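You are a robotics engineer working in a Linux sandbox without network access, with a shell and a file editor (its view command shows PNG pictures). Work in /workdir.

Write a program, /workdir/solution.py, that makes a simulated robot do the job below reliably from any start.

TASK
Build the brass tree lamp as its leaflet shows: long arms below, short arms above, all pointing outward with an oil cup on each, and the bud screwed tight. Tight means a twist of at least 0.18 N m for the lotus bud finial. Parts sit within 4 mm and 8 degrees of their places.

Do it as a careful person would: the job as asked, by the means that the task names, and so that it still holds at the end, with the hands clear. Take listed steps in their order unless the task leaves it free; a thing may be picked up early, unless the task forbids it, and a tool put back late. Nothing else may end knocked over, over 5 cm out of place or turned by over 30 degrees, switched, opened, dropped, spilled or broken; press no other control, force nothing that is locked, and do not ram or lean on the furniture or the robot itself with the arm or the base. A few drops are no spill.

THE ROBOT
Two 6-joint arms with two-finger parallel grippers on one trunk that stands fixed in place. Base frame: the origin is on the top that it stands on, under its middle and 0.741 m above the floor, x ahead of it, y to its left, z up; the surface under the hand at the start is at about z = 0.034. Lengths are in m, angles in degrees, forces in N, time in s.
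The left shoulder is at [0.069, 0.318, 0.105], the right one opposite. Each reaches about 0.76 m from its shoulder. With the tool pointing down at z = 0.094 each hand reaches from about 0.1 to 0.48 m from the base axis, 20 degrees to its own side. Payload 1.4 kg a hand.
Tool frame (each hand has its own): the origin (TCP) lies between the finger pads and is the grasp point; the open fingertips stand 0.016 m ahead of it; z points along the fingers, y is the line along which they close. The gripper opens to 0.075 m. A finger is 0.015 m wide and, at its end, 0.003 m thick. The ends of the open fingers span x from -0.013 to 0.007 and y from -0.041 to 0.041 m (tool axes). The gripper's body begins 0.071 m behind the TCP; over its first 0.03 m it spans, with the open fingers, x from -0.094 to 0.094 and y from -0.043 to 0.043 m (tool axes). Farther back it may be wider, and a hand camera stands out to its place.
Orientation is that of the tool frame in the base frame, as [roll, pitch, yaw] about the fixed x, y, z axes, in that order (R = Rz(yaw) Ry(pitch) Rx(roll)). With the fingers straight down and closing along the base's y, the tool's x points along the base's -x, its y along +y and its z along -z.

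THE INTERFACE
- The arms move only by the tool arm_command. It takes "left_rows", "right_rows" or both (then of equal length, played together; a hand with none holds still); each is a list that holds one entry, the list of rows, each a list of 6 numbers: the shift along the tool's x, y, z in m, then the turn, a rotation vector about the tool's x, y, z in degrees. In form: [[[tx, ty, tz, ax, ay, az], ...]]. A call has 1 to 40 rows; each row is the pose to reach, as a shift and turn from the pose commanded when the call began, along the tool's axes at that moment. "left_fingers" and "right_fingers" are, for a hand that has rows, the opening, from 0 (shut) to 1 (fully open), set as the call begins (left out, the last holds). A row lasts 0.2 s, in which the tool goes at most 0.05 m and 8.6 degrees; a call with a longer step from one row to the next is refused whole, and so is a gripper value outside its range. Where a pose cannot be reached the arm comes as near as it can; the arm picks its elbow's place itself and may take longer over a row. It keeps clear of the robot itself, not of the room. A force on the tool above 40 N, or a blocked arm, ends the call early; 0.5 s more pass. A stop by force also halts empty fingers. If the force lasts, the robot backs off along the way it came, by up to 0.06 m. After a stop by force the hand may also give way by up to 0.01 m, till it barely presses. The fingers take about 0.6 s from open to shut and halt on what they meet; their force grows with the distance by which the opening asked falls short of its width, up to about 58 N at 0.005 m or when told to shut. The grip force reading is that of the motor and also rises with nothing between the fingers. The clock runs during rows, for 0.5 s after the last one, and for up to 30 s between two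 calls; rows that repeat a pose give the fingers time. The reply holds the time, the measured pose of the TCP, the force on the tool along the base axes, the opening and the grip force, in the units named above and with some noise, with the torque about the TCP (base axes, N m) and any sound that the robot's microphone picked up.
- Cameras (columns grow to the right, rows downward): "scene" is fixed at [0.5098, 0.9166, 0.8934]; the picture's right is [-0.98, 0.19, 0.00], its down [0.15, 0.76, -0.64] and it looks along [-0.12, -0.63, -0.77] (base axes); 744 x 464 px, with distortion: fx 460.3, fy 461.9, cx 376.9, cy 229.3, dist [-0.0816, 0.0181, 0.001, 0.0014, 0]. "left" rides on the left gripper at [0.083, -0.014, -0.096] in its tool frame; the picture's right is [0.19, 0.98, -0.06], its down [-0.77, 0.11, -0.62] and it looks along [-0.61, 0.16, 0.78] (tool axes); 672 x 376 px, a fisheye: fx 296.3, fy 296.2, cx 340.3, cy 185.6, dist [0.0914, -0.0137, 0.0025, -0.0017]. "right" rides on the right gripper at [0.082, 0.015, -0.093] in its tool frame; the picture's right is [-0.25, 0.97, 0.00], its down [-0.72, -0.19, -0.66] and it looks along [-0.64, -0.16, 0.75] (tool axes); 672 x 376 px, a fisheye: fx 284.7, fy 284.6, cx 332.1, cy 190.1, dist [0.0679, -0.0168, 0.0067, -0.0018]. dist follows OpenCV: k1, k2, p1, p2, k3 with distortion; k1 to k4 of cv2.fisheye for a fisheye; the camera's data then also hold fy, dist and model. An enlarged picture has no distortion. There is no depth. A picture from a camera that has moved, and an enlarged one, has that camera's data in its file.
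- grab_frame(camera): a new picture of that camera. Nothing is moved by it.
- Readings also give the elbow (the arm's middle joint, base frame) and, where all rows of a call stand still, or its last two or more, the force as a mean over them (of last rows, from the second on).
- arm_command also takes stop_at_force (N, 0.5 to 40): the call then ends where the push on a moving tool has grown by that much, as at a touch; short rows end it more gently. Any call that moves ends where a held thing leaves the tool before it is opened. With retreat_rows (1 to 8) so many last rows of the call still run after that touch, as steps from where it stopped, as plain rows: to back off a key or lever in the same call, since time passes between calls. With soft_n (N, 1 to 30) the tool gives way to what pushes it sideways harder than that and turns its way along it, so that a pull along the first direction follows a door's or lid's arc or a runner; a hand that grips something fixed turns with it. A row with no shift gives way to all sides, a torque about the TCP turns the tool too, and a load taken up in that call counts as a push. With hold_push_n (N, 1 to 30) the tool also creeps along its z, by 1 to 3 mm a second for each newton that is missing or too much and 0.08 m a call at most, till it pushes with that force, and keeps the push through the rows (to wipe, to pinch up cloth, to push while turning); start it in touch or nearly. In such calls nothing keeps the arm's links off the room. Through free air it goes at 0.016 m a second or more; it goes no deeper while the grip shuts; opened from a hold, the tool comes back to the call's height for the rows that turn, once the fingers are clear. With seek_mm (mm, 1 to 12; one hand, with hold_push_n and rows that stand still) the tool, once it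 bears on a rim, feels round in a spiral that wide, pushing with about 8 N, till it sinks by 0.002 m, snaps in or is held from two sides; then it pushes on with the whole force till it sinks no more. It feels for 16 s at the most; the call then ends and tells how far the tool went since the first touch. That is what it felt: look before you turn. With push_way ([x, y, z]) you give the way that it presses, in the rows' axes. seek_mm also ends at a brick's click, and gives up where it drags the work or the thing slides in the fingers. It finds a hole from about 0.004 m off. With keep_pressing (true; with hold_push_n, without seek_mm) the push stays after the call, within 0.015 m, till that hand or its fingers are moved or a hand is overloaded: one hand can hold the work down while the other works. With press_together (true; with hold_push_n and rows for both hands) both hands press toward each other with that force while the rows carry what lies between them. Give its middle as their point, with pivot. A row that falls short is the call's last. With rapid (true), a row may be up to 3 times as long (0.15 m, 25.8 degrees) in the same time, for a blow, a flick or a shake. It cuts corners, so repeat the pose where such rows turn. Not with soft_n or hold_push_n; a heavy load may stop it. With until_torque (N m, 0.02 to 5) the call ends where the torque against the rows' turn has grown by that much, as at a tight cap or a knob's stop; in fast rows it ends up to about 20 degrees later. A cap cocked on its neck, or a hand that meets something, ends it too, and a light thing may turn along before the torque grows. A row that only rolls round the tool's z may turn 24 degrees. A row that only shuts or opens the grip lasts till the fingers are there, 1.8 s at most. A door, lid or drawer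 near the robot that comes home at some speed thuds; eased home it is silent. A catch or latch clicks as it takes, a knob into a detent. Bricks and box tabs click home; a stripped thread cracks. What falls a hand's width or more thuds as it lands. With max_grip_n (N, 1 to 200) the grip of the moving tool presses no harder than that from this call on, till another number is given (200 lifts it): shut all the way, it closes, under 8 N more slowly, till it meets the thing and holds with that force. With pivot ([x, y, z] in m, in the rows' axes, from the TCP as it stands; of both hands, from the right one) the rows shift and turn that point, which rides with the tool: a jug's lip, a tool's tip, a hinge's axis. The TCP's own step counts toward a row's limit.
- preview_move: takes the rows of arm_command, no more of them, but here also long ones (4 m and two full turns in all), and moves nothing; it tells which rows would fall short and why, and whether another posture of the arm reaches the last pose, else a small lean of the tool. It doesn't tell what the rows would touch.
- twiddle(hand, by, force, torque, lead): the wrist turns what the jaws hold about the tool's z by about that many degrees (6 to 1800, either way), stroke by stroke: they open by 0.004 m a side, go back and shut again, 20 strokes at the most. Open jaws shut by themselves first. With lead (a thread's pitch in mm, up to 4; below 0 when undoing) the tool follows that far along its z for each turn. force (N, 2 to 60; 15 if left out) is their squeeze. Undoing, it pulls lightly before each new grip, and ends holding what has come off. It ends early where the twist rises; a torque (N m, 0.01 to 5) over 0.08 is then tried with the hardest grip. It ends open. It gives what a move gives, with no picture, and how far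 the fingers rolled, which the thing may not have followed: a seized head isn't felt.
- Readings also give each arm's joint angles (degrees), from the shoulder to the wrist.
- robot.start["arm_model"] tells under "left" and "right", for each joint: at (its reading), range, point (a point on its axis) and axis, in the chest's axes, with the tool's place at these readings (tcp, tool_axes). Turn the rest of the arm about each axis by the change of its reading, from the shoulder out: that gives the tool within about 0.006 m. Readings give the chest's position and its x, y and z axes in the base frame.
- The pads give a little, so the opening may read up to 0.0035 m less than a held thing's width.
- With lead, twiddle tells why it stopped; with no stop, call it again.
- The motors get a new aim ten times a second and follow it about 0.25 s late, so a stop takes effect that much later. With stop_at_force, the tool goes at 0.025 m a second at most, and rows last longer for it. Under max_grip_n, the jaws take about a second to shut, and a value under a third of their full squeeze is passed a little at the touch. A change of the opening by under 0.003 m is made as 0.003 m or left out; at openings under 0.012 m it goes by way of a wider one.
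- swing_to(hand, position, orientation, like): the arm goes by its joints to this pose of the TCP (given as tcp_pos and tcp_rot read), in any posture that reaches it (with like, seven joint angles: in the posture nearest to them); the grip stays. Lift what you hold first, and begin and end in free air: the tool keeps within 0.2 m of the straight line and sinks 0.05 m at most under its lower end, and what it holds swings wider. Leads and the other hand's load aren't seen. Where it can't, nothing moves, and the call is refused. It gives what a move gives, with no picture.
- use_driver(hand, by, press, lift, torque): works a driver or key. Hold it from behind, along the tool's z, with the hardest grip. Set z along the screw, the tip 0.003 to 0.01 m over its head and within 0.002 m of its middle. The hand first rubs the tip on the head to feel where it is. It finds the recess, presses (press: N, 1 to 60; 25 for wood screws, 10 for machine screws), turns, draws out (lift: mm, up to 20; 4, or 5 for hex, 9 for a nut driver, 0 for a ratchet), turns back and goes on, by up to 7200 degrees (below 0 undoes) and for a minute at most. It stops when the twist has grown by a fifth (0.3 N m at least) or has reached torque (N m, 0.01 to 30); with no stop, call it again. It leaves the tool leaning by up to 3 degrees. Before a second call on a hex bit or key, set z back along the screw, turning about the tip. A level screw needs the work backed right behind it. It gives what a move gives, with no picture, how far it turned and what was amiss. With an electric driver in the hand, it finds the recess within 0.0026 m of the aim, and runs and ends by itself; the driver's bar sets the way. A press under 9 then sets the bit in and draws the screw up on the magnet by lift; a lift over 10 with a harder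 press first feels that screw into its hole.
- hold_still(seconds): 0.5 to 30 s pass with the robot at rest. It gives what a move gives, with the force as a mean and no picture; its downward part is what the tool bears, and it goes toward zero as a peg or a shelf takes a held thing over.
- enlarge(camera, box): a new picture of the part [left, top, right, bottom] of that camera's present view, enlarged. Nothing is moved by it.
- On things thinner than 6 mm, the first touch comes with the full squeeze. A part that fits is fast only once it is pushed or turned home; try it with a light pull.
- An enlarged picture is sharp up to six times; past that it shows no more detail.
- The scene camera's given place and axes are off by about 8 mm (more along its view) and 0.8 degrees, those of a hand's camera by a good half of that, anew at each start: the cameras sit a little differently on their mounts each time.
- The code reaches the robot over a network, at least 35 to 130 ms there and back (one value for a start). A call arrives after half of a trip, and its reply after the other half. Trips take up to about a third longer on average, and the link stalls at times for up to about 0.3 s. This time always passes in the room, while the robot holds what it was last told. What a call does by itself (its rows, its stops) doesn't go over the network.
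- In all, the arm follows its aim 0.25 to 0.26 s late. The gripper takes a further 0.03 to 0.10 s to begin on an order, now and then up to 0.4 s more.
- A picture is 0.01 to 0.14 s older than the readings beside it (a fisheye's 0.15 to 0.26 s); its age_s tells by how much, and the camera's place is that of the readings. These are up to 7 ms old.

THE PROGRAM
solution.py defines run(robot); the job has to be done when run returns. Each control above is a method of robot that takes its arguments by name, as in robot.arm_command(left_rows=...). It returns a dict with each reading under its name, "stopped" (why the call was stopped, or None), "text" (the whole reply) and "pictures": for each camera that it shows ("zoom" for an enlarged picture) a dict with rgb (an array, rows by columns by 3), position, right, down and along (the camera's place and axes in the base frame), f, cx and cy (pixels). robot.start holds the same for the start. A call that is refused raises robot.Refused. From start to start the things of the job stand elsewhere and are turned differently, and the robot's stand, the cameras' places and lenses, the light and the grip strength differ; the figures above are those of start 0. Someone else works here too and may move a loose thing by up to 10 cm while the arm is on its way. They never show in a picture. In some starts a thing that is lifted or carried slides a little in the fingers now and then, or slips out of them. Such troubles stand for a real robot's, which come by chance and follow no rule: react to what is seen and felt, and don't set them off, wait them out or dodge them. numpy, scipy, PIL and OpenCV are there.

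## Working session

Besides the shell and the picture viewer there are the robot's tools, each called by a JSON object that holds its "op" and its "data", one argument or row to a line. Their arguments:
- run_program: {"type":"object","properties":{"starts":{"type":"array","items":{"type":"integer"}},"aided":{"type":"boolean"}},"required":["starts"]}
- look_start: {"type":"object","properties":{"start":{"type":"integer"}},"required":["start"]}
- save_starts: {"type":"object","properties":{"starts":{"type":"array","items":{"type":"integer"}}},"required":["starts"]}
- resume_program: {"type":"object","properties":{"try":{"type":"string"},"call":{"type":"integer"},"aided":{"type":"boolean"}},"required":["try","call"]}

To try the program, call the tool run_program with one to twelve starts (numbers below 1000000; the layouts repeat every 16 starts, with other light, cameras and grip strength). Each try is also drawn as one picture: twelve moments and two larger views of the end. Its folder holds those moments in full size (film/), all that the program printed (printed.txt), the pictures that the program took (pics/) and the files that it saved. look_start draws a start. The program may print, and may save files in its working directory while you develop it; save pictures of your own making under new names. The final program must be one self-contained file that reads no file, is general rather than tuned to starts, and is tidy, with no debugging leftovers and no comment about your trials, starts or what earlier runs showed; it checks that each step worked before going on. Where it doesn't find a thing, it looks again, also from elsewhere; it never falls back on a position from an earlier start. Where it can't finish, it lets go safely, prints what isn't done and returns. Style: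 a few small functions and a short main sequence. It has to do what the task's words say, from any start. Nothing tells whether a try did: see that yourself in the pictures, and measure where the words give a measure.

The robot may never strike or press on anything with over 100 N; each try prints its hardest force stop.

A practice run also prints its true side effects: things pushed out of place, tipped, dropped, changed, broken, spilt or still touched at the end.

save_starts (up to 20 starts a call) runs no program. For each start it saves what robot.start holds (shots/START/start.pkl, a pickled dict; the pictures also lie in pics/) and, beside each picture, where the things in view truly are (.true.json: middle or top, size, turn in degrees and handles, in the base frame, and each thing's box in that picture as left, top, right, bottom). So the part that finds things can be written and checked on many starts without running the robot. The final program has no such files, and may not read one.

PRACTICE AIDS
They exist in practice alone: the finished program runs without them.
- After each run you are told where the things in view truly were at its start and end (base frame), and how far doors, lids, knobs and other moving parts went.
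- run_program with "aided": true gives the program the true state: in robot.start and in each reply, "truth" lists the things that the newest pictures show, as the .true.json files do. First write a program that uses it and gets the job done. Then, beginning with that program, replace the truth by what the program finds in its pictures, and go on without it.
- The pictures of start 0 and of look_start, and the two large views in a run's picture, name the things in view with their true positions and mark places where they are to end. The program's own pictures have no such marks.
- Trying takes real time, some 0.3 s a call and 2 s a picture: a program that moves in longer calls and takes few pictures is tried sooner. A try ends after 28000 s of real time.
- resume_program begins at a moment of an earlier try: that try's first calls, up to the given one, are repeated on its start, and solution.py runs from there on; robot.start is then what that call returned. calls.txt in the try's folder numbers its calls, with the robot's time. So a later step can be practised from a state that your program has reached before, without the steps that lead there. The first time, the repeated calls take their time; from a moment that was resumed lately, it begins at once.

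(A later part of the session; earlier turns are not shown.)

```bash
cd /workdir && ls -la . src dev runs
```

```text
.:
total 72
drwxr-xr-x  9 agent agent  4096 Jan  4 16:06 .
drwxr-xr-x 22 root  root   4096 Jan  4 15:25 ..
-rw-r--r--  1 agent agent   287 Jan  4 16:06 build.py
drwxr-xr-x  3 agent agent  4096 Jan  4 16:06 dev
-rw-r--r--  1 agent agent   823 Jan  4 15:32 mont.py
drwxr-xr-x  2 agent agent  4096 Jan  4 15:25 pics
drwxr-xr-x 10 agent agent  4096 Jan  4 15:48 runs
drwxr-xr-x 38 agent agent  4096 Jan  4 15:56 shots
-rw-r--r--  1 agent agent 24458 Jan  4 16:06 solution.py
drwxr-xr-x  2 agent agent  4096 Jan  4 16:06 src
drwxr-xr-x  3 agent agent  4096 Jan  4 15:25 start0
drwxr-xr-x  2 agent agent  4096 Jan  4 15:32 view

dev:
total 884
drwxr-xr-x 3 agent agent   4096 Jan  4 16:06 .
drwxr-xr-x 9 agent agent   4096 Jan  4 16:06 ..
drwxr-xr-x 2 agent agent   4096 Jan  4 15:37 __pycache__
-rw-r--r-- 1 agent agent   4548 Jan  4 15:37 bot0.py
-rw-r--r-- 1 agent agent   1673 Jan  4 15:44 errfit.py
-rw-r--r-- 1 agent agent   2749 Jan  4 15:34 kin.py
-rw-r--r-- 1 agent agent  20828 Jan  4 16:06 lib.py
-rw-r--r-- 1 agent agent   3628 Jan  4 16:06 main_survey.py
-rw-r--r-- 1 agent agent    688 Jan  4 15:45 plot.py
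-rw-r--r-- 1 agent agent   4174 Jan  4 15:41 sfm.py
-rw-r--r-- 1 agent agent 332279 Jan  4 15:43 sfm_006_start12.pkl
-rw-r--r-- 1 agent agent 330875 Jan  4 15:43 sfm_006_start4.pkl
-rw-r--r-- 1 agent agent 165047 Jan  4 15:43 sfm_006_start9.pkl

runs:
total 40
drwxr-xr-x 10 agent agent 4096 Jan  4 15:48 .
drwxr-xr-x  9 agent agent 4096 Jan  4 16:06 ..
drwxr-xr-x  3 agent agent 4096 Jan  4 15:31 002_start3
drwxr-xr-x  4 agent agent 4096 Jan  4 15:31 003_start0
drwxr-xr-x  4 agent agent 4096 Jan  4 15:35 004_start10
drwxr-xr-x  4 agent agent 4096 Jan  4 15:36 005_start12
drwxr-xr-x  4 agent agent 4096 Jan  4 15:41 006_start12
drwxr-xr-x  4 agent agent 4096 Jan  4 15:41 006_start4
drwxr-xr-x  4 agent agent 4096 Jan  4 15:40 006_start9
drwxr-xr-x  4 agent agent 4096 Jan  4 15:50 007_start28

src:
total 40
drwxr-xr-x 2 agent agent 4096 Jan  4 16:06 .
drwxr-xr-x 9 agent agent 4096 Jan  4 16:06 ..
-rw-r--r-- 1 agent agent 1885 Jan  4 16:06 10_geometry.py
-rw-r--r-- 1 agent agent 9578 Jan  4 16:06 20_arm.py
-rw-r--r-- 1 agent agent 2727 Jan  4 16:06 30_view.py
-rw-r--r-- 1 agent agent 5662 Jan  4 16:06 40_calibrate.py
-rw-r--r-- 1 agent agent  968 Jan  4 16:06 60_room.py
```

```bash
cd /workdir && cat src/10_geometry.py src/20_arm.py
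```

```text
"""Builds the brass tree lamp. Lengths are in metres and angles in degrees, unless noted."""
from functools import cached_property
from itertools import combinations, product

import cv2
import numpy as np
from numpy.linalg import inv, norm
from scipy import ndimage, sparse
from scipy.spatial import ConvexHull, cKDTree
from scipy.spatial.distance import cdist
from scipy.spatial.transform import Rotation

X, Y, Z = np.eye(3)
MM = 0.001
RNG = np.random.default_rng(0)


class Setback(Exception):
    """A step did not work out; it may be tried again from a fresh look."""


# ---------------------------------------------------------------- poses (4 x 4, any batch shape)

def screw(v):
    """The pose made of the shift v[:3] and the rotation vector v[3:]."""
    v = np.asarray(v, float)
    T = shift(v[..., :3])
    R = Rotation.from_rotvec(v[..., 3:].reshape(-1, 3), degrees=True).as_matrix()
    T[..., :3, :3] = R.reshape(v.shape[:-1] + (3, 3))
    return T


def unscrew(T):
    v = Rotation.from_matrix(T[..., :3, :3].reshape(-1, 3, 3)).as_rotvec(degrees=True)
    return np.concatenate([T[..., :3, 3], v.reshape(T.shape[:-2] + (3,))], -1)


def shift(p):
    T = np.tile(np.eye(4), np.shape(p)[:-1] + (1, 1))
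    T[..., :3, 3] = p
    return T


def turn(axis, angle):
    a = np.radians(angle)[..., None, None]
    K = np.zeros((4, 4))
    K[:3, :3] = np.cross(np.eye(3), axis)
    return np.eye(4) + np.sin(a) * K + (1 - np.cos(a)) * (K @ K)


def apply(T, points):
    return points @ np.swapaxes(T[..., :3, :3], -1, -2) + T[..., None, :3, 3]


def unit(v):
    return v / (norm(v, axis=-1, keepdims=True) + 1e-12)


def between(A, B, count):
    """Poses along the straight line from A (left out) to B."""
    return A @ screw(np.outer(np.arange(1, count + 1) / count, unscrew(inv(A) @ B)))


def grid(*axes):
    return np.stack(np.meshgrid(*axes, indexing="ij"), -1)
# ---------------------------------------------------------------- the arms

LINKS = [((0, 0, 0.105), Z), ((0.02, 0, 0), Y), ((0, 0, 0.264), Y),
         ((0.245, 0, 0.06), Y), ((0.074, 0, 0), Z), ((0, 0, 0), X)]
FLANGE = shift([0.1663, 0, -0.044]) @ turn(Y, 90)
LIMITS = np.array([[-145, -88, -68, -88, -88, -118], [145, 118, 85, 88, 88, 118]])
MASSES = [(1, 1.47, (0, 0, 0.132)), (2, 0.98, (0.12, 0, 0.054)), (3, 0.47, (0.06, 0, 0.055)),
          (4, 0.4, (0.035, 0, 0)), (6, 0.7, (-0.04, 0, -0.1))]
WIDEST = 0.075

# How an arm may differ from its readings: stand, joint zeros, flex per N m, camera bracket.
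ERROR_MEAN = np.r_[np.zeros(12), 0, 0.04, 0.04, 0.35, 0.5, 0, np.zeros(6)]
ERROR_SPREAD = np.r_[[1.5 * MM] * 3, 1, 1, 0.01, [2.5] * 6, 1e-3, 0.02, 0.02, 0.1, 0.15, 1e-3,
                     [4 * MM] * 3, [0.45] * 3]


def link_frames(stand, q):
    """The frames of the six links and of the tool."""
    frames = [stand]
    for i, (offset, axis) in enumerate(LINKS):
        frames.append(frames[-1] @ shift(offset) @ turn(axis, q[..., i]))
    return frames[1:] + [frames[-1] @ FLANGE]


def joint_angles(stand, T):
    """Inverse kinematics. A pose beyond reach gives an elbow angle outside LIMITS."""
    T = inv(stand) @ T @ inv(FLANGE)
    heading = np.degrees(np.arctan2(T[..., 1, 3], T[..., 0, 3]))
    T = turn(Z, -heading) @ T
    pitch = np.arctan2(-T[..., 2, 0], T[..., 0, 0])
    out = T[..., 0, 3] - 0.02 - 0.074 * np.cos(pitch)
    up = T[..., 2, 3] - 0.105 + 0.074 * np.sin(pitch)
    upper, fore = 0.264, np.hypot(0.245, 0.06)
    bend = np.arccos(np.clip((out**2 + up**2 - upper**2 - fore**2) / (2 * upper * fore), -1, 1))
    shoulder = np.arctan2(out, up) - np.arctan2(fore * np.sin(bend), upper + fore * np.cos(bend))
    elbow = bend - np.arctan2(0.245, 0.06)
    W = turn(Y, -np.degrees(pitch)) @ T
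    rest = [shoulder, elbow, pitch - shoulder - elbow,
            np.arctan2(W[..., 1, 0], W[..., 0, 0]), np.arctan2(W[..., 2, 1], W[..., 2, 2])]
    return np.stack([heading, *np.degrees(rest)], -1)


def gravity_torques(frames):
    torques = np.zeros(frames[0].shape[:-2] + (6,))
    for link, mass, centre in MASSES:
        for i, (_, axis) in enumerate(LINKS[:link + 1]):
            lever = (frames[link] @ [*centre, 1] - frames[i][..., 3])[..., :3]
            moment = np.cross(lever, -9.81 * mass * Z)
            torques[..., i] += (moment * (frames[i][..., :3, :3] @ axis)).sum(-1)
    return torques


def balls(start, end, radius, spacing=1.2):
    """A row of balls (x, y, z, radius), given in mm."""
    count = int(np.ceil(norm(np.subtract(end, start)) / (spacing * radius))) + 1
    return np.c_[np.linspace(start, end, count), np.full(count, radius)] * MM


def moved(T, spheres):
    centres = apply(T, spheres[:, :3])
    return np.concatenate([centres, np.broadcast_to(spheres[:, 3:], centres.shape[:-1] + (1,))], -1)


def finger_balls():
    rows, z = [], 14.3
    while z > -72:
        radius = np.interp(z, [-66, -12, 14.3], [14, 3.6, 1.7])
        heel = np.interp(z, [-66, -43, 16], [-94, -55, -5])
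        rows.append(balls((5.5 - radius, radius, z), (heel + radius, radius, z), radius, 1.6))
        z -= 1.7 * radius
    return np.vstack(rows)


FINGER = finger_balls()
PALM = np.vstack([balls((-78, y, -88), (-8, y, -88), 20) for y in (-28, 0, 28)]
                 + [balls((-44, 0, -120), (-44, 0, -175), 36)])
LIMBS = {1: balls((0, 0, 70), (0, 0, 264), 47), 2: balls((55, 0, 55), (245, 0, 60), 41),
         3: balls((74, 0, 62), (74, 0, 62), 42)}
POLE = np.vstack([balls((0, 0, 20), (0, 0, 60), 58), balls((0, 0, 50), (-200, 0, 600), 42)])


class Hand:
    """One arm with its gripper and camera. Poses and joint angles are the true ones, as far as
    the errors of its readings are known."""

    def __init__(self, robot, name):
        self.robot, self.name, self.reply = robot, name, robot.start
        self.nominal = shift([0.06, 0.3 if name == "left" else -0.3, 0])
        self.lens = robot.start["pictures"][name]
        self.bracket = inv(self.reading) @ camera_pose(self.lens)
        self.set_errors(ERROR_MEAN)
        self.aim, self.aim_known = self.reading, False
        self.opening = self.read("opening")
        self.load = None
        self.grip = None
        back = (self.bracket @ [0, 0, -0.014, 1])[:3] / MM
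        self.palm = np.vstack([PALM, balls(back, back, 21), balls(back, (-15, 0, -135), 11)])
        self.base = moved(self.nominal, np.vstack(
            [balls((0, 0, 30), (0, 0, 105), 52)]
            + [balls((x, -95, -6), (x, 95, -6), 18) for x in (-26, 0, 26)]))

    def set_errors(self, errors):
        self.errors = errors
        self.stand = self.nominal @ screw(errors[:6])
        self.mount = self.bracket @ screw(errors[18:])

    def read(self, name):
        return np.array(self.reply[f"{self.name}_{name}"])

    @property
    def reading(self):
        T = shift(self.read("tcp_pos"))
        T[:3, :3] = Rotation.from_euler("xyz", self.read("tcp_rot"), degrees=True).as_matrix()
        return T

    @property
    def pose(self):
        return self.true_pose(self.reading)

    def tool(self, q):
        return link_frames(self.stand, np.asarray(q, float))[-1]

    def joints(self, T):
        return joint_angles(self.stand, T)

    def bend(self, q):
        return self.errors[6:12] + self.errors[12:18] * gravity_torques(link_frames(self.stand, q))

    def true_pose(self, reading):
        q = joint_angles(self.nominal, reading)
        return self.tool(q + self.bend(q))

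    def slack(self, q):
        """Degrees left to the nearest joint limit, or to the wrist standing over the shoulder."""
        q = q - self.errors[6:12]
        a, b, c = np.moveaxis(np.radians(np.cumsum(q[..., 1:4], -1)), -1, 0)
        wrist = 0.02 + 0.264 * np.sin(a) + 0.245 * np.cos(b) + 0.06 * np.sin(b) + 0.074 * np.cos(c)
        return np.minimum(np.minimum(q - LIMITS[0], LIMITS[1] - q).min(-1), (wrist - 0.04) * 200)

    def gripper(self, opening):
        """The balls that cover fingers, palm and camera, in the tool frame."""
        finger = FINGER + [0, opening / 2, 0, 0]
        return np.vstack([finger, finger * [1, -1, 1, 1], self.palm])

    def body(self, q, opening):
        """The balls that cover the gripper and the arm."""
        frames = link_frames(self.stand, q)
        return np.concatenate([moved(frames[-1], self.gripper(opening))]
                              + [moved(frames[i], limb) for i, limb in LIMBS.items()], -2)

    def play(self, poses, **options):
        """Run through the poses, one a row. Tells whether the arm got through undisturbed."""
        q = self.joints(np.array(poses))
        aims = link_frames(self.nominal, q - self.bend(q - self.bend(q)))[-1]
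        for i in range(0, len(aims), 20):
            if not self.command(aims[i:i + 20], **options):
                return False
        return True

    def command(self, aims, **options):
        rows = unscrew(inv(self.aim) @ aims)
        self.reply = self.robot.arm_command(**{f"{self.name}_rows": [rows.tolist()]}, **options)
        through = not self.reply["stopped"] and "out of reach" not in self.reply["text"]
        self.aim = aims[-1] if through else self.reading
        self.aim_known &= through
        return through

    def anchor(self):
        """Rows count from the last aim, which a stop leaves unknown: set it anew, in free air."""
        if not self.aim_known:
            self.aim = self.reading
            self.reply = self.robot.swing_to(
                hand=self.name, position=self.read("tcp_pos").tolist(),
                orientation=self.read("tcp_rot").tolist(), like=self.read("joint angles").tolist())
            self.aim_known = True

    def follow(self, path):
        """Go along a path of joint angles, in rows as long as they may be."""
        path = [self.joints(self.true_pose(self.aim)), *path]
        q = np.vstack([np.linspace(a, b, 120) for a, b in zip(path, path[1:])])
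        T = self.tool(q)
        steps = unscrew(inv(T[:-1]) @ T[1:])
        effort = np.maximum(norm(steps[:, :3], axis=1) / 0.046, norm(steps[:, 3:], axis=1) / 8)
        total = np.r_[0, np.cumsum(np.maximum(effort, np.abs(np.diff(q, axis=0)).max(1) / 14))]
        marks = np.linspace(0, total[-1], int(total[-1]) + 2)[1:]
        marks = np.r_[marks[:-1], total[-1] - marks[0] * np.array([0.3, 0])]
        return self.play(self.tool(np.stack([np.interp(marks, total, a) for a in q.T], -1)))

    def set_fingers(self, opening, **options):
        self.command(np.array([self.aim]), **{f"{self.name}_fingers": min(opening / WIDEST, 1)},
                     **options)
        self.opening = float(self.read("opening"))

    def look(self, points=None):
        """A picture without distortion: a wide one, or one enlarged round the points."""
        height, width = self.lens["rgb"].shape[:2]
        centre, half = np.array([width, height]) / 2, height / 2
        if points is not None:
            rays = unit(apply(inv(self.pose @ self.mount), points))
            angle = np.arccos(rays[:, 2:])
            pixels = (unit(rays[:, :2]) * angle * (1 + self.lens["dist"][0] * angle**2)
                      * self.lens["f"] + [self.lens["cx"], self.lens["cy"]])
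            half = np.clip(np.ptp(pixels, axis=0).max() / 2 + 18, 45, half)
            centre = np.clip((pixels.min(0) + pixels.max(0)) / 2, half, [width - half, height - half])
        box = np.r_[centre - half, centre + half].astype(int).tolist()
        return View(self, self.robot.enlarge(camera=self.name, box=box)["pictures"]["zoom"])
```

```bash
cd /workdir && cat src/30_view.py src/40_calibrate.py src/60_room.py dev/main_survey.py build.py mont.py
```

```text
# ---------------------------------------------------------------- pictures

def camera_pose(picture):
    T = shift(picture["position"])
    axes = np.c_[picture["right"], picture["down"], picture["along"]]
    T[:3, :3] = Rotation.from_matrix(axes).as_matrix()
    return T


class View:
    """A picture without distortion, with the true pose of its camera."""

    def __init__(self, hand, picture):
        self.hand, self.rgb = hand, picture["rgb"]
        self.f, self.centre = picture["f"], np.array([picture["cx"], picture["cy"]])
        self.pose = camera_pose(picture)
        if hand:
            self.reading, self.opening = self.pose @ inv(hand.bracket), hand.opening
            self.pose = hand.true_pose(self.reading) @ hand.mount

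    @property
    def eye(self):
        return self.pose[:3, 3]

    @property
    def tool(self):
        return self.pose @ inv(self.hand.mount)

    def project(self, points):
        p = (points - self.eye) @ self.pose[:3, :3]
        return p[..., :2] / np.maximum(p[..., 2:], MM) * self.f + self.centre

    def plan_view(self, image, origin, step, size):
        """The image laid on a level grid: [i, j] shows the point origin + step * (i, j, 0)."""
        K = np.array([[self.f, 0, self.centre[0]], [0, self.f, self.centre[1]], [0, 0, 1]])
        H = K @ inv(self.pose)[:3] @ np.c_[[0, step, 0, 0], [step, 0, 0, 0], [*origin, 1]]
        flags = cv2.WARP_INVERSE_MAP | cv2.INTER_LINEAR
        flat = cv2.warpPerspective(image, H, (int(size[1]), int(size[0])), flags=flags)
        flat[np.add.outer(H[2, 1] * np.arange(size[0]), H[2, 0] * np.arange(size[1])) < -H[2, 2]] = 0
        return flat

    @cached_property
    def fingers(self):
        """The pixels that the camera's own gripper covers."""
        mask = np.zeros(self.rgb.shape[:2], np.uint8)
        spheres = moved(self.tool, self.hand.gripper(self.opening)[:2 * len(FINGER)])
        rim = unit(grid(*[[-1, 0, 1]] * 3).reshape(-1, 3))
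        for finger in np.split(spheres, 2):
            for a in np.arange(0, len(finger), 8):
                some = finger[a:a + 20]
                pixels = self.project(some[:, None, :3] + (some[:, None, 3:] + MM) * rim)
                cv2.fillConvexPoly(mask, cv2.convexHull(pixels.reshape(-1, 2).astype(np.int32)), 1)
        return mask > 0

    @cached_property
    def tint(self):
        """Redness and yellowness of each pixel, as logarithms of colour ratios."""
        log = np.log(cv2.GaussianBlur(self.rgb.astype(np.float32), (0, 0), 1) + 6)
        return log[..., 0] - log[..., 1], log[..., 1] - log[..., 2]

    @cached_property
    def table(self):
        red, yellow = self.tint
        return (red > 0.08) & (yellow < 0.3) & ~self.fingers
# ---------------------------------------------------------------- calibration on the table's grain

def grain(view, height):
    """The table's grain in plan view, 1 mm a pixel: image, its corner and clean patch centres."""
    reach = int(1.5 * view.eye[2] / MM)
    corner = (view.eye[:2] / MM - reach).astype(int) // 30 * 30
    light = cv2.GaussianBlur(np.log(view.rgb.mean(2, dtype=np.float32) + 8), (0, 0), 0.7)
    mask = cv2.erode(cv2.medianBlur(view.table.astype(np.uint8), 5), np.ones((7, 7)))
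    flat = view.plan_view(np.dstack([light * mask, mask]), [*corner * MM, height], MM, [2 * reach] * 2)
    fine, coarse = (cv2.GaussianBlur(flat, (0, 0), s) + 1e-6 for s in (0.8, 4))
    image = np.clip(fine[..., 0] / fine[..., 1] - coarse[..., 0] / coarse[..., 1], -0.06, 0.06)
    clean = np.argwhere(cv2.blur(flat[..., 1], (41, 41))[::30, ::30] > 0.8) * 30
    clean = clean[norm(clean - reach, axis=1) < reach - 75] + corner
    return image * (flat[..., 1] > 0.99), corner, set(map(tuple, clean))


def patch_offset(a, b, spot, search):
    """How far the patch of grain a at the spot lies shifted in grain b, in mm, or None."""
    def cut(image, corner, half):
        i, j = spot - corner
        return image[i - half:i + half + 1, j - half:j + half + 1]

    match = cv2.matchTemplate(cut(*b[:2], 20 + search), cut(*a[:2], 20), cv2.TM_CCORR_NORMED)
    i, j = np.unravel_index(match.argmax(), match.shape)
    if match[i, j] < 0.45 or not 0 < min(i, j) <= max(i, j) < 2 * search:
        return None
    before, after = match[[i - 1, i], [j, j - 1]], match[[i + 1, i], [j, j + 1]]
    return np.array([i, j]) - search + (before - after) / (before + after - 2 * match[i, j]) / 2


def tie_points(views, height, search, count):
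    """Pairs of views, and the rays in which each of the two sees the same spot of the table."""
    grains = [grain(view, height) for view in views]
    pairs, rays = [], []
    for i, j in combinations(range(len(views)), 2):
        for spot in RNG.permutation(sorted(grains[i][2] & grains[j][2]))[:count]:
            offset = patch_offset(grains[i], grains[j], spot, search)
            if offset is not None:
                pairs.append((i, j))
                rays.append([([*p * MM, height] - views[k].eye) @ views[k].pose[:3, :3]
                             for k, p in ((i, spot), (j, spot + offset))])
    if len(pairs) < 10 * len(views):
        raise Setback("the hand cameras show too little of the table")
    return np.array(pairs), np.array(rays)


def tie_equations(poses, height, pairs, rays, size):
    """Weighted misses of the tie points, and their slopes by camera poses and table height."""
    R, eye = poses[pairs, :3, :3], poses[pairs, :3, 3]
    ray = (R @ rays[..., None])[..., 0]
    slant = ray / ray[..., 2:]
    lever = slant * (height - eye[..., 2:])
    miss = -np.diff(eye + lever, axis=1)[:, 0, :2]
    usual = max(2 * np.median(norm(miss, axis=1)), 0.2 * MM)
    weight = 0.5 / usual / np.sqrt(1 + (norm(miss, axis=1, keepdims=True) / usual)**4)
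    flatten = (np.eye(3) - slant[..., None] * Z)[..., :2, :]
    swing = np.radians(np.cross(lever[..., None, :], np.eye(3)))
    slopes = np.concatenate([flatten @ R, flatten @ swing @ R], -1)
    slopes = np.concatenate([slopes[:, 0], -slopes[:, 1], (slant[:, 0] - slant[:, 1])[:, :2, None]], -1)
    columns = np.c_[(6 * pairs[..., None] + np.arange(6)).reshape(-1, 12), np.full(len(pairs), size - 1)]
    J = sparse.csr_matrix(((slopes * weight[..., None]).ravel(), columns.repeat(2, 0).ravel(),
                           13 * np.arange(miss.size + 1)), shape=(miss.size, size))
    return J, (miss * weight).ravel()


def arm_equations(hand, views, first, size):
    """The same for the hand's cameras against its readings, and its errors against usual ones."""
    mine = [i for i, view in enumerate(views) if view.hand is hand]
    readings = np.array([views[i].reading for i in mine])
    poses = np.array([views[i].pose for i in mine])
    weight = np.tile([1 / (0.5 * MM)] * 3 + [1 / 0.1] * 3, len(mine))

    def miss(errors):
        hand.set_errors(errors)
        off = unscrew(inv(hand.true_pose(readings) @ hand.mount) @ poses).ravel()
        return np.r_[off * weight, (errors - ERROR_MEAN) / ERROR_SPREAD]

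    errors, steps = hand.errors, ERROR_SPREAD / 100
    nudged = np.array([miss(errors + step) for step in np.diag(steps)])
    r = miss(errors)
    J = np.zeros((len(r), size))
    J[:, first:first + len(errors)] = (nudged - r).T / steps
    J[np.arange(len(weight)), (6 * np.array(mine)[:, None] + np.arange(6)).ravel()] = weight
    return sparse.csr_matrix(J), r


def calibrate(hands, views):
    """Find the errors of both arms and the poses of the views. Gives the table's height."""
    height, count = 0.0, len(ERROR_MEAN)
    firsts = 6 * len(views) + count * np.arange(len(hands))
    size = firsts[-1] + count + 1
    for search, patches in ((50, 8), (12, 10), (4, 25)):
        pairs, rays = tie_points(views, height, search, patches)
        for _ in range(12):
            parts = [tie_equations(np.array([v.pose for v in views]), height, pairs, rays, size)]
            parts += [arm_equations(hand, views, first, size) for hand, first in zip(hands, firsts)]
            step = -np.linalg.solve(sum(J.T @ J for J, _ in parts).toarray(),
                                    sum(J.T @ r for J, r in parts))
            height += step[-1]
            for i, view in enumerate(views):
                view.pose = view.pose @ screw(step[6 * i:6 * i + 6])
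            for hand, first in zip(hands, firsts):
                hand.set_errors(hand.errors + step[first:first + count])
    return height
# ---------------------------------------------------------------- the room, and ways through it

SHELF_TOP, LEAFLET_FOOT, LEAFLET_LEAN, WALL = 0.038, 0.025, np.radians(30), 0.225


class Room:
    """What is known of the table, the shelf with the leaflet behind it, the things and the hands."""

    def __init__(self, robot):
        self.robot = robot
        self.hands = [Hand(robot, "left"), Hand(robot, "right")]
        self.height = 0.0
        self.ahead, self.edge = X, np.inf
        self.things = []

    def other(self, hand):
        return self.hands[hand is self.hands[0]]

    def shelf_gap(self, points):
        """Distance to the shelf, to the leaflet's plane and to the wall."""
        past, up = points @ self.ahead - self.edge, points[..., 2] - self.height - SHELF_TOP
        leaflet = up * np.sin(LEAFLET_LEAN) - (past - LEAFLET_FOOT) * np.cos(LEAFLET_LEAN)
        return np.minimum(np.maximum(-past, np.minimum(up, leaflet)), WALL - past)
import time,pickle
def find_shelf(room):
    height, width = room.robot.start["pictures"]["scene"]["rgb"].shape[:2]
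    view = View(None, room.robot.enlarge(camera="scene", box=[0, 0, width, height])["pictures"]["zoom"])
    image = cv2.GaussianBlur(view.rgb.astype(np.float32), (0, 0), 1)
    points = grid(np.arange(0.2, 0.8, 0.005), np.arange(-0.9, 0.9, 0.01), [0])[:, :, 0]
    lines = []
    for angle in range(-70, 71):
        pixels = view.project(apply(turn(Z, angle), points)).astype(np.float32)
        red, green, blue = cv2.split(cv2.blur(cv2.remap(image, pixels, None, cv2.INTER_LINEAR), (1, 5)))
        step = np.clip((red - blue)[6:] - (red - blue)[:-6], 0, 40) * (red > 1.1 * green)[:-6]
        lines.append((step.sum(1).max(), angle, points[step.sum(1).argmax(), 0, 0]))
    _, angle, room.edge = max(lines)
    room.ahead = turn(Z, angle)[:3, 0]

def survey(room):
    cells = grid(np.arange(-0.1, 0.95, 0.04), np.arange(-0.8, 0.8, 0.04), [0]).reshape(-1, 3)
    past = cells @ room.ahead - room.edge
    cells = cells[(past < 0.05) & (past > -0.6) & (cdist(cells, [h.stand[:3, 3] for h in room.hands]).min(1) < 0.82)]
    seen = np.zeros(len(cells));views=[]
    def ok(hand,q):
        S=hand.body(q,WIDEST);o=room.other(hand);O=np.vstack([o.body(o.joints(o.pose),WIDEST)[2*len(FINGER)-5:],POLE])
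        good=(hand.slack(q)>3)&((S[...,2]-S[...,3])[:,:-11].min(1)>0.225)&((room.shelf_gap(S[...,:3])-S[...,3]).min(1)>0.02)
        S=S[:,::3]
        for i in np.flatnonzero(good): good[i]=(cdist(S[i,:,:3],O[:,:3])-S[i,:,3:]-O[:,3]).min()>0.05
        return good
    for hand in room.hands:
        hand.anchor();q=hand.joints(hand.pose)
        hand.park=np.array([np.clip(np.degrees(np.arctan2(room.ahead[1],room.ahead[0]))*-0.7,-30,30),-45,0,70,0,0.])
        hand.follow([q+[0,-12,-12,10,0,0],[q[0],*hand.park[1:]],hand.park])
    for hand in room.hands:
        Q=RNG.uniform([-100,-50,-65,20,-70,-115],[100,60,60,86,70,115],(6000,6));C=hand.tool(Q)@hand.mount
        k=(C[:,2,2]<-0.55)&(C[:,2,3]<0.45)&(C[:,2,3]>0.25);Q,C=Q[k],C[k];k=ok(hand,Q);Q,C=Q[k],C[k]
        P=apply(inv(C),cells);cover=(np.abs(P[...,0])<0.7*P[...,2])&(P[...,1]>-0.7*P[...,2])&(P[...,1]<0.2*P[...,2])&(norm(P,axis=2)<1.7*C[:,2,3:])
        cover=cover/norm(P,axis=2)
        pick=[]
        while len(pick)<14:
            g=cover@0.6**seen
            if pick: g=g*np.minimum(cdist(Q,Q[pick]).min(1)/70,1)
            i=g.argmax()
            if ok(hand,np.linspace(hand.park,Q[i],15)[1:]).all(): pick.append(i);seen+=cover[i]>0
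            cover[i]=0
        print(hand.name,len(Q),Q[pick].round())
        q=hand.park;todo=list(Q[pick])
        while todo:
            n=todo.pop(int(np.argmin([np.abs(t-q).sum() for t in todo])))
            if not hand.follow([n] if ok(hand,np.linspace(q,n,20)).all() else [hand.park,n]): print(hand.reply['text'])
            q=n;hand.command(np.array([hand.aim]));views.append(hand.look())
            print('moved',(unscrew(inv(hand.reading)@views[-1].reading)*[1e3,1e3,1e3,1,1,1]).round(2))
        hand.follow([hand.park])
    print('seen',np.bincount(seen.astype(int)))
    return views
def dump(room,views,name):
    pickle.dump((room.robot.start,[(v.hand.name,v.picture,v.opening) for v in views],room.ahead,room.edge),open(name,'wb'))
_init=View.__init__
def init(self,hand,picture): _init(self,hand,picture);self.picture=picture
View.__init__=init
def run(robot):
    np.set_printoptions(precision=2,suppress=True,linewidth=200)
    t0=time.time();room=Room(robot);find_shelf(room);views=survey(room);dump(room,views,'survey.pkl')
    print('\n'*1500+'time',time.time()-t0)
import glob,sys
body='\n\n'.join(open(f).read().rstrip('\n')+'\n' for f in sorted(glob.glob('/workdir/src/*.py')))
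open('/workdir/dev/lib.py','w').write(body)
if sys.argv[1:]!=['lib']:
    open('/workdir/solution.py','w').write(body+''.join('\n\n'+open(f).read() for f in sys.argv[1:]))
import sys,cv2,numpy as np
def mont(files,out,cols=2,w=700,h=None,label=True):
    ims=[cv2.imread(f) if isinstance(f,str) else f for f in files]
    h=h or int(max(w*i.shape[0]/i.shape[1] for i in ims))
    t=[]
    for f,i in zip(files,ims):
        s=min(w/i.shape[1],h/i.shape[0]); j=cv2.resize(i,None,fx=s,fy=s,interpolation=cv2.INTER_AREA if s<1 else cv2.INTER_CUBIC)[:h,:w]
        c=np.zeros((h,w,3),np.uint8); c[:j.shape[0],:j.shape[1]]=j
        if label and isinstance(f,str): cv2.putText(c,f.split('/')[-1][:-4],(3,14),0,0.5,(0,255,255),1)
        t.append(c)
    while len(t)%cols: t.append(np.zeros((h,w,3),np.uint8))
    cv2.imwrite(out,np.vstack([np.hstack(t[k:k+cols]) for k in range(0,len(t),cols)]))
if __name__=='__main__':
    mont(sys.argv[3:],'/workdir/view/m.png',int(sys.argv[1]),int(sys.argv[2]))
```

View /workdir/start0/pics/000_scene.png

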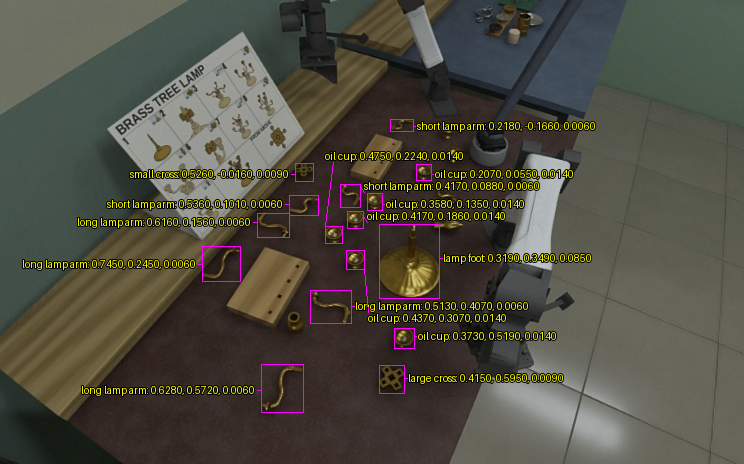

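{"op": "run_program", "data": {
  "starts": [0],
  "aided": true
}}

```text
start 0: the program ran to its end; ended at 138 s after 98 calls; force stops 0; side effects: none; picture: runs/009_start0/film.png
truly, at the start (base frame, m): lamp foot middle [0.319, 0.349, 0.085], turned 19.0 degrees; large cross middle [0.415, 0.595, 0.009], turned 20.0 degrees; long lamp arm middle [0.628, 0.572, 0.006], turned 69.0 degrees; oil cup middle [0.475, 0.224, 0.014], turned -151.0 degrees; long lamp arm middle [0.616, 0.156, 0.006], turned 148.0 degrees; oil cup middle [0.417, 0.186, 0.014], turned -111.0 degrees; long lamp arm middle [0.745, 0.245, 0.006], turned -116.0 degrees; oil cup middle [0.373, 0.519, 0.014], turned -30.0 degrees; long lamp arm middle [0.513, 0.407, 0.006], turned -26.0 degrees; oil cup middle [0.437, 0.307, 0.014], turned 30.0 degrees; small cross middle [0.526, -0.016, 0.009], turned 84.0 degrees; short lamp arm middle [0.536, 0.101, 0.006], turned -119.0 degrees; oil cup middle [0.358, 0.135, 0.014], turned 150.0 degrees; short lamp arm middle [0.417, 0.088, 0.006], turned -34.0 degrees; oil cup middle [0.207, 0.055, 0.014], turned -95.0 degrees; short lamp arm middle [0.218, -0.166, 0.006], turned 58.0 degrees
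truly, at the end (base frame, m): lamp foot middle [0.319, 0.349, 0.085], turned 19.0 degrees; large cross middle [0.415, 0.595, 0.009], turned 20.0 degrees; long lamp arm middle [0.628, 0.572, 0.006], turned 69.0 degrees; oil cup middle [0.475, 0.224, 0.014], turned -151.0 degrees; long lamp arm middle [0.616, 0.156, 0.006], turned 148.0 degrees; oil cup middle [0.417, 0.186, 0.014], turned -111.0 degrees; long lamp arm middle [0.745, 0.245, 0.006], turned -116.0 degrees; oil cup middle [0.373, 0.519, 0.014], turned -30.0 degrees; long lamp arm middle [0.513, 0.407, 0.006], turned -26.0 degrees; oil cup middle [0.437, 0.307, 0.014], turned 30.0 degrees; small cross middle [0.526, -0.016, 0.009], turned 84.0 degrees; short lamp arm middle [0.536, 0.101, 0.006], turned -119.0 degrees; oil cup middle [0.358, 0.135, 0.014], turned 150.0 degrees; short lamp arm middle [0.417, 0.088, 0.006], turned -34.0 degrees; oil cup middle [0.207, 0.055, 0.014], turned -95.0 degrees; short lamp arm middle [0.218, -0.166, 0.006], turned 58.0 degrees
6.   -3.   45.  -53.  -97.]
 [  12.   23.  -25.   45.   53.   98.]
 [  68.   24.  -19.   31.  -49. -104.]
 [  37.   32.  -41.   82.  -46.  -83.]
 [  66.   30.  -43.   70.  -38.  -71.]
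 [ -96.   15.  -23.   42.    3.  102.]
 [  11.   33.  -50.   57.   23.  103.]
 [  45.   19.  -26.   37.  -41. -109.]]
moved [-0.22 -0.07 -0.33 -0.13 -0.07 -0.04]
moved [-0.04  0.09 -0.32 -0.13 -0.1  -0.05]
moved [-0.12  0.36 -0.44 -0.06 -0.12 -0.07]
moved [-0.3   0.13 -0.37 -0.05 -0.08 -0.08]
moved [ 0.08 -0.   -0.18 -0.14 -0.1   0.02]
moved [ 0.06 -0.01 -0.39 -0.14 -0.06 -0.02]
moved [-0.13  0.18 -0.03 -0.11 -0.14 -0.05]
moved [-0.13  0.44 -0.24 -0.04 -0.05 -0.13]
moved [-0.16  0.06 -0.19 -0.03  0.   -0.05]
moved [-0.03  0.14 -0.13 -0.17 -0.06 -0.01]
moved [ 0.02 -0.59 -0.21  0.01 -0.11  0.03]
moved [-0.27  0.08 -0.27  0.01 -0.08  0.  ]
moved [ 0.16 -0.21 -0.38 -0.02 -0.12 -0.01]
moved [ 0.26 -0.22 -0.06  0.05  0.01  0.02]
seen [102  93  88  34  62  59  25  30  25  19  18   7   4]




























































































































































































































































































































































































































































































































































































































































































































































































































































































































































































































































































































































































































































































































































































































































































































































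time 81.86156249046326
```

```bash
cd /workdir && ls runs/009_start0 runs/009_start0/pics | head -80 | tr '\n' ' '; python3 mont.py 7 280 $(ls runs/009_start0/pics/*zoom*.png | tail -28)
```

```text
runs/009_start0: calls.txt film film.png pics printed.txt solution.py survey.pkl  runs/009_start0/pics: 000_left.json 000_left.png 000_right.json 000_right.png 000_scene.json 000_scene.png 001_zoom.json 001_zoom.png 010_zoom.json 010_zoom.png 013_zoom.json 013_zoom.png 017_zoom.json 017_zoom.png 020_zoom.json 020_zoom.png 024_zoom.json 024_zoom.png 027_zoom.json 027_zoom.png 031_zoom.json 031_zoom.png 035_zoom.json 035_zoom.png 038_zoom.json 038_zoom.png 042_zoom.json 042_zoom.png 047_zoom.json 047_zoom.png 051_zoom.json 051_zoom.png 054_zoom.json 054_zoom.png 058_zoom.json 058_zoom.png 065_zoom.json 065_zoom.png 068_zoom.json 068_zoom.png 072_zoom.json 072_zoom.png 075_zoom.json 075_zoom.png 079_zoom.json 079_zoom.png 082_zoom.json 082_zoom.png 086_zoom.json 086_zoom.png 089_zoom.json 089_zoom.png 094_zoom.json 094_zoom.png 101_zoom.json 101_zoom.png 107_zoom.json 107_zoom.png 110_zoom.json 110_zoom.png 114_zoom.json 114_zoom.png 117_zoom.json 117_zoom.png 
```

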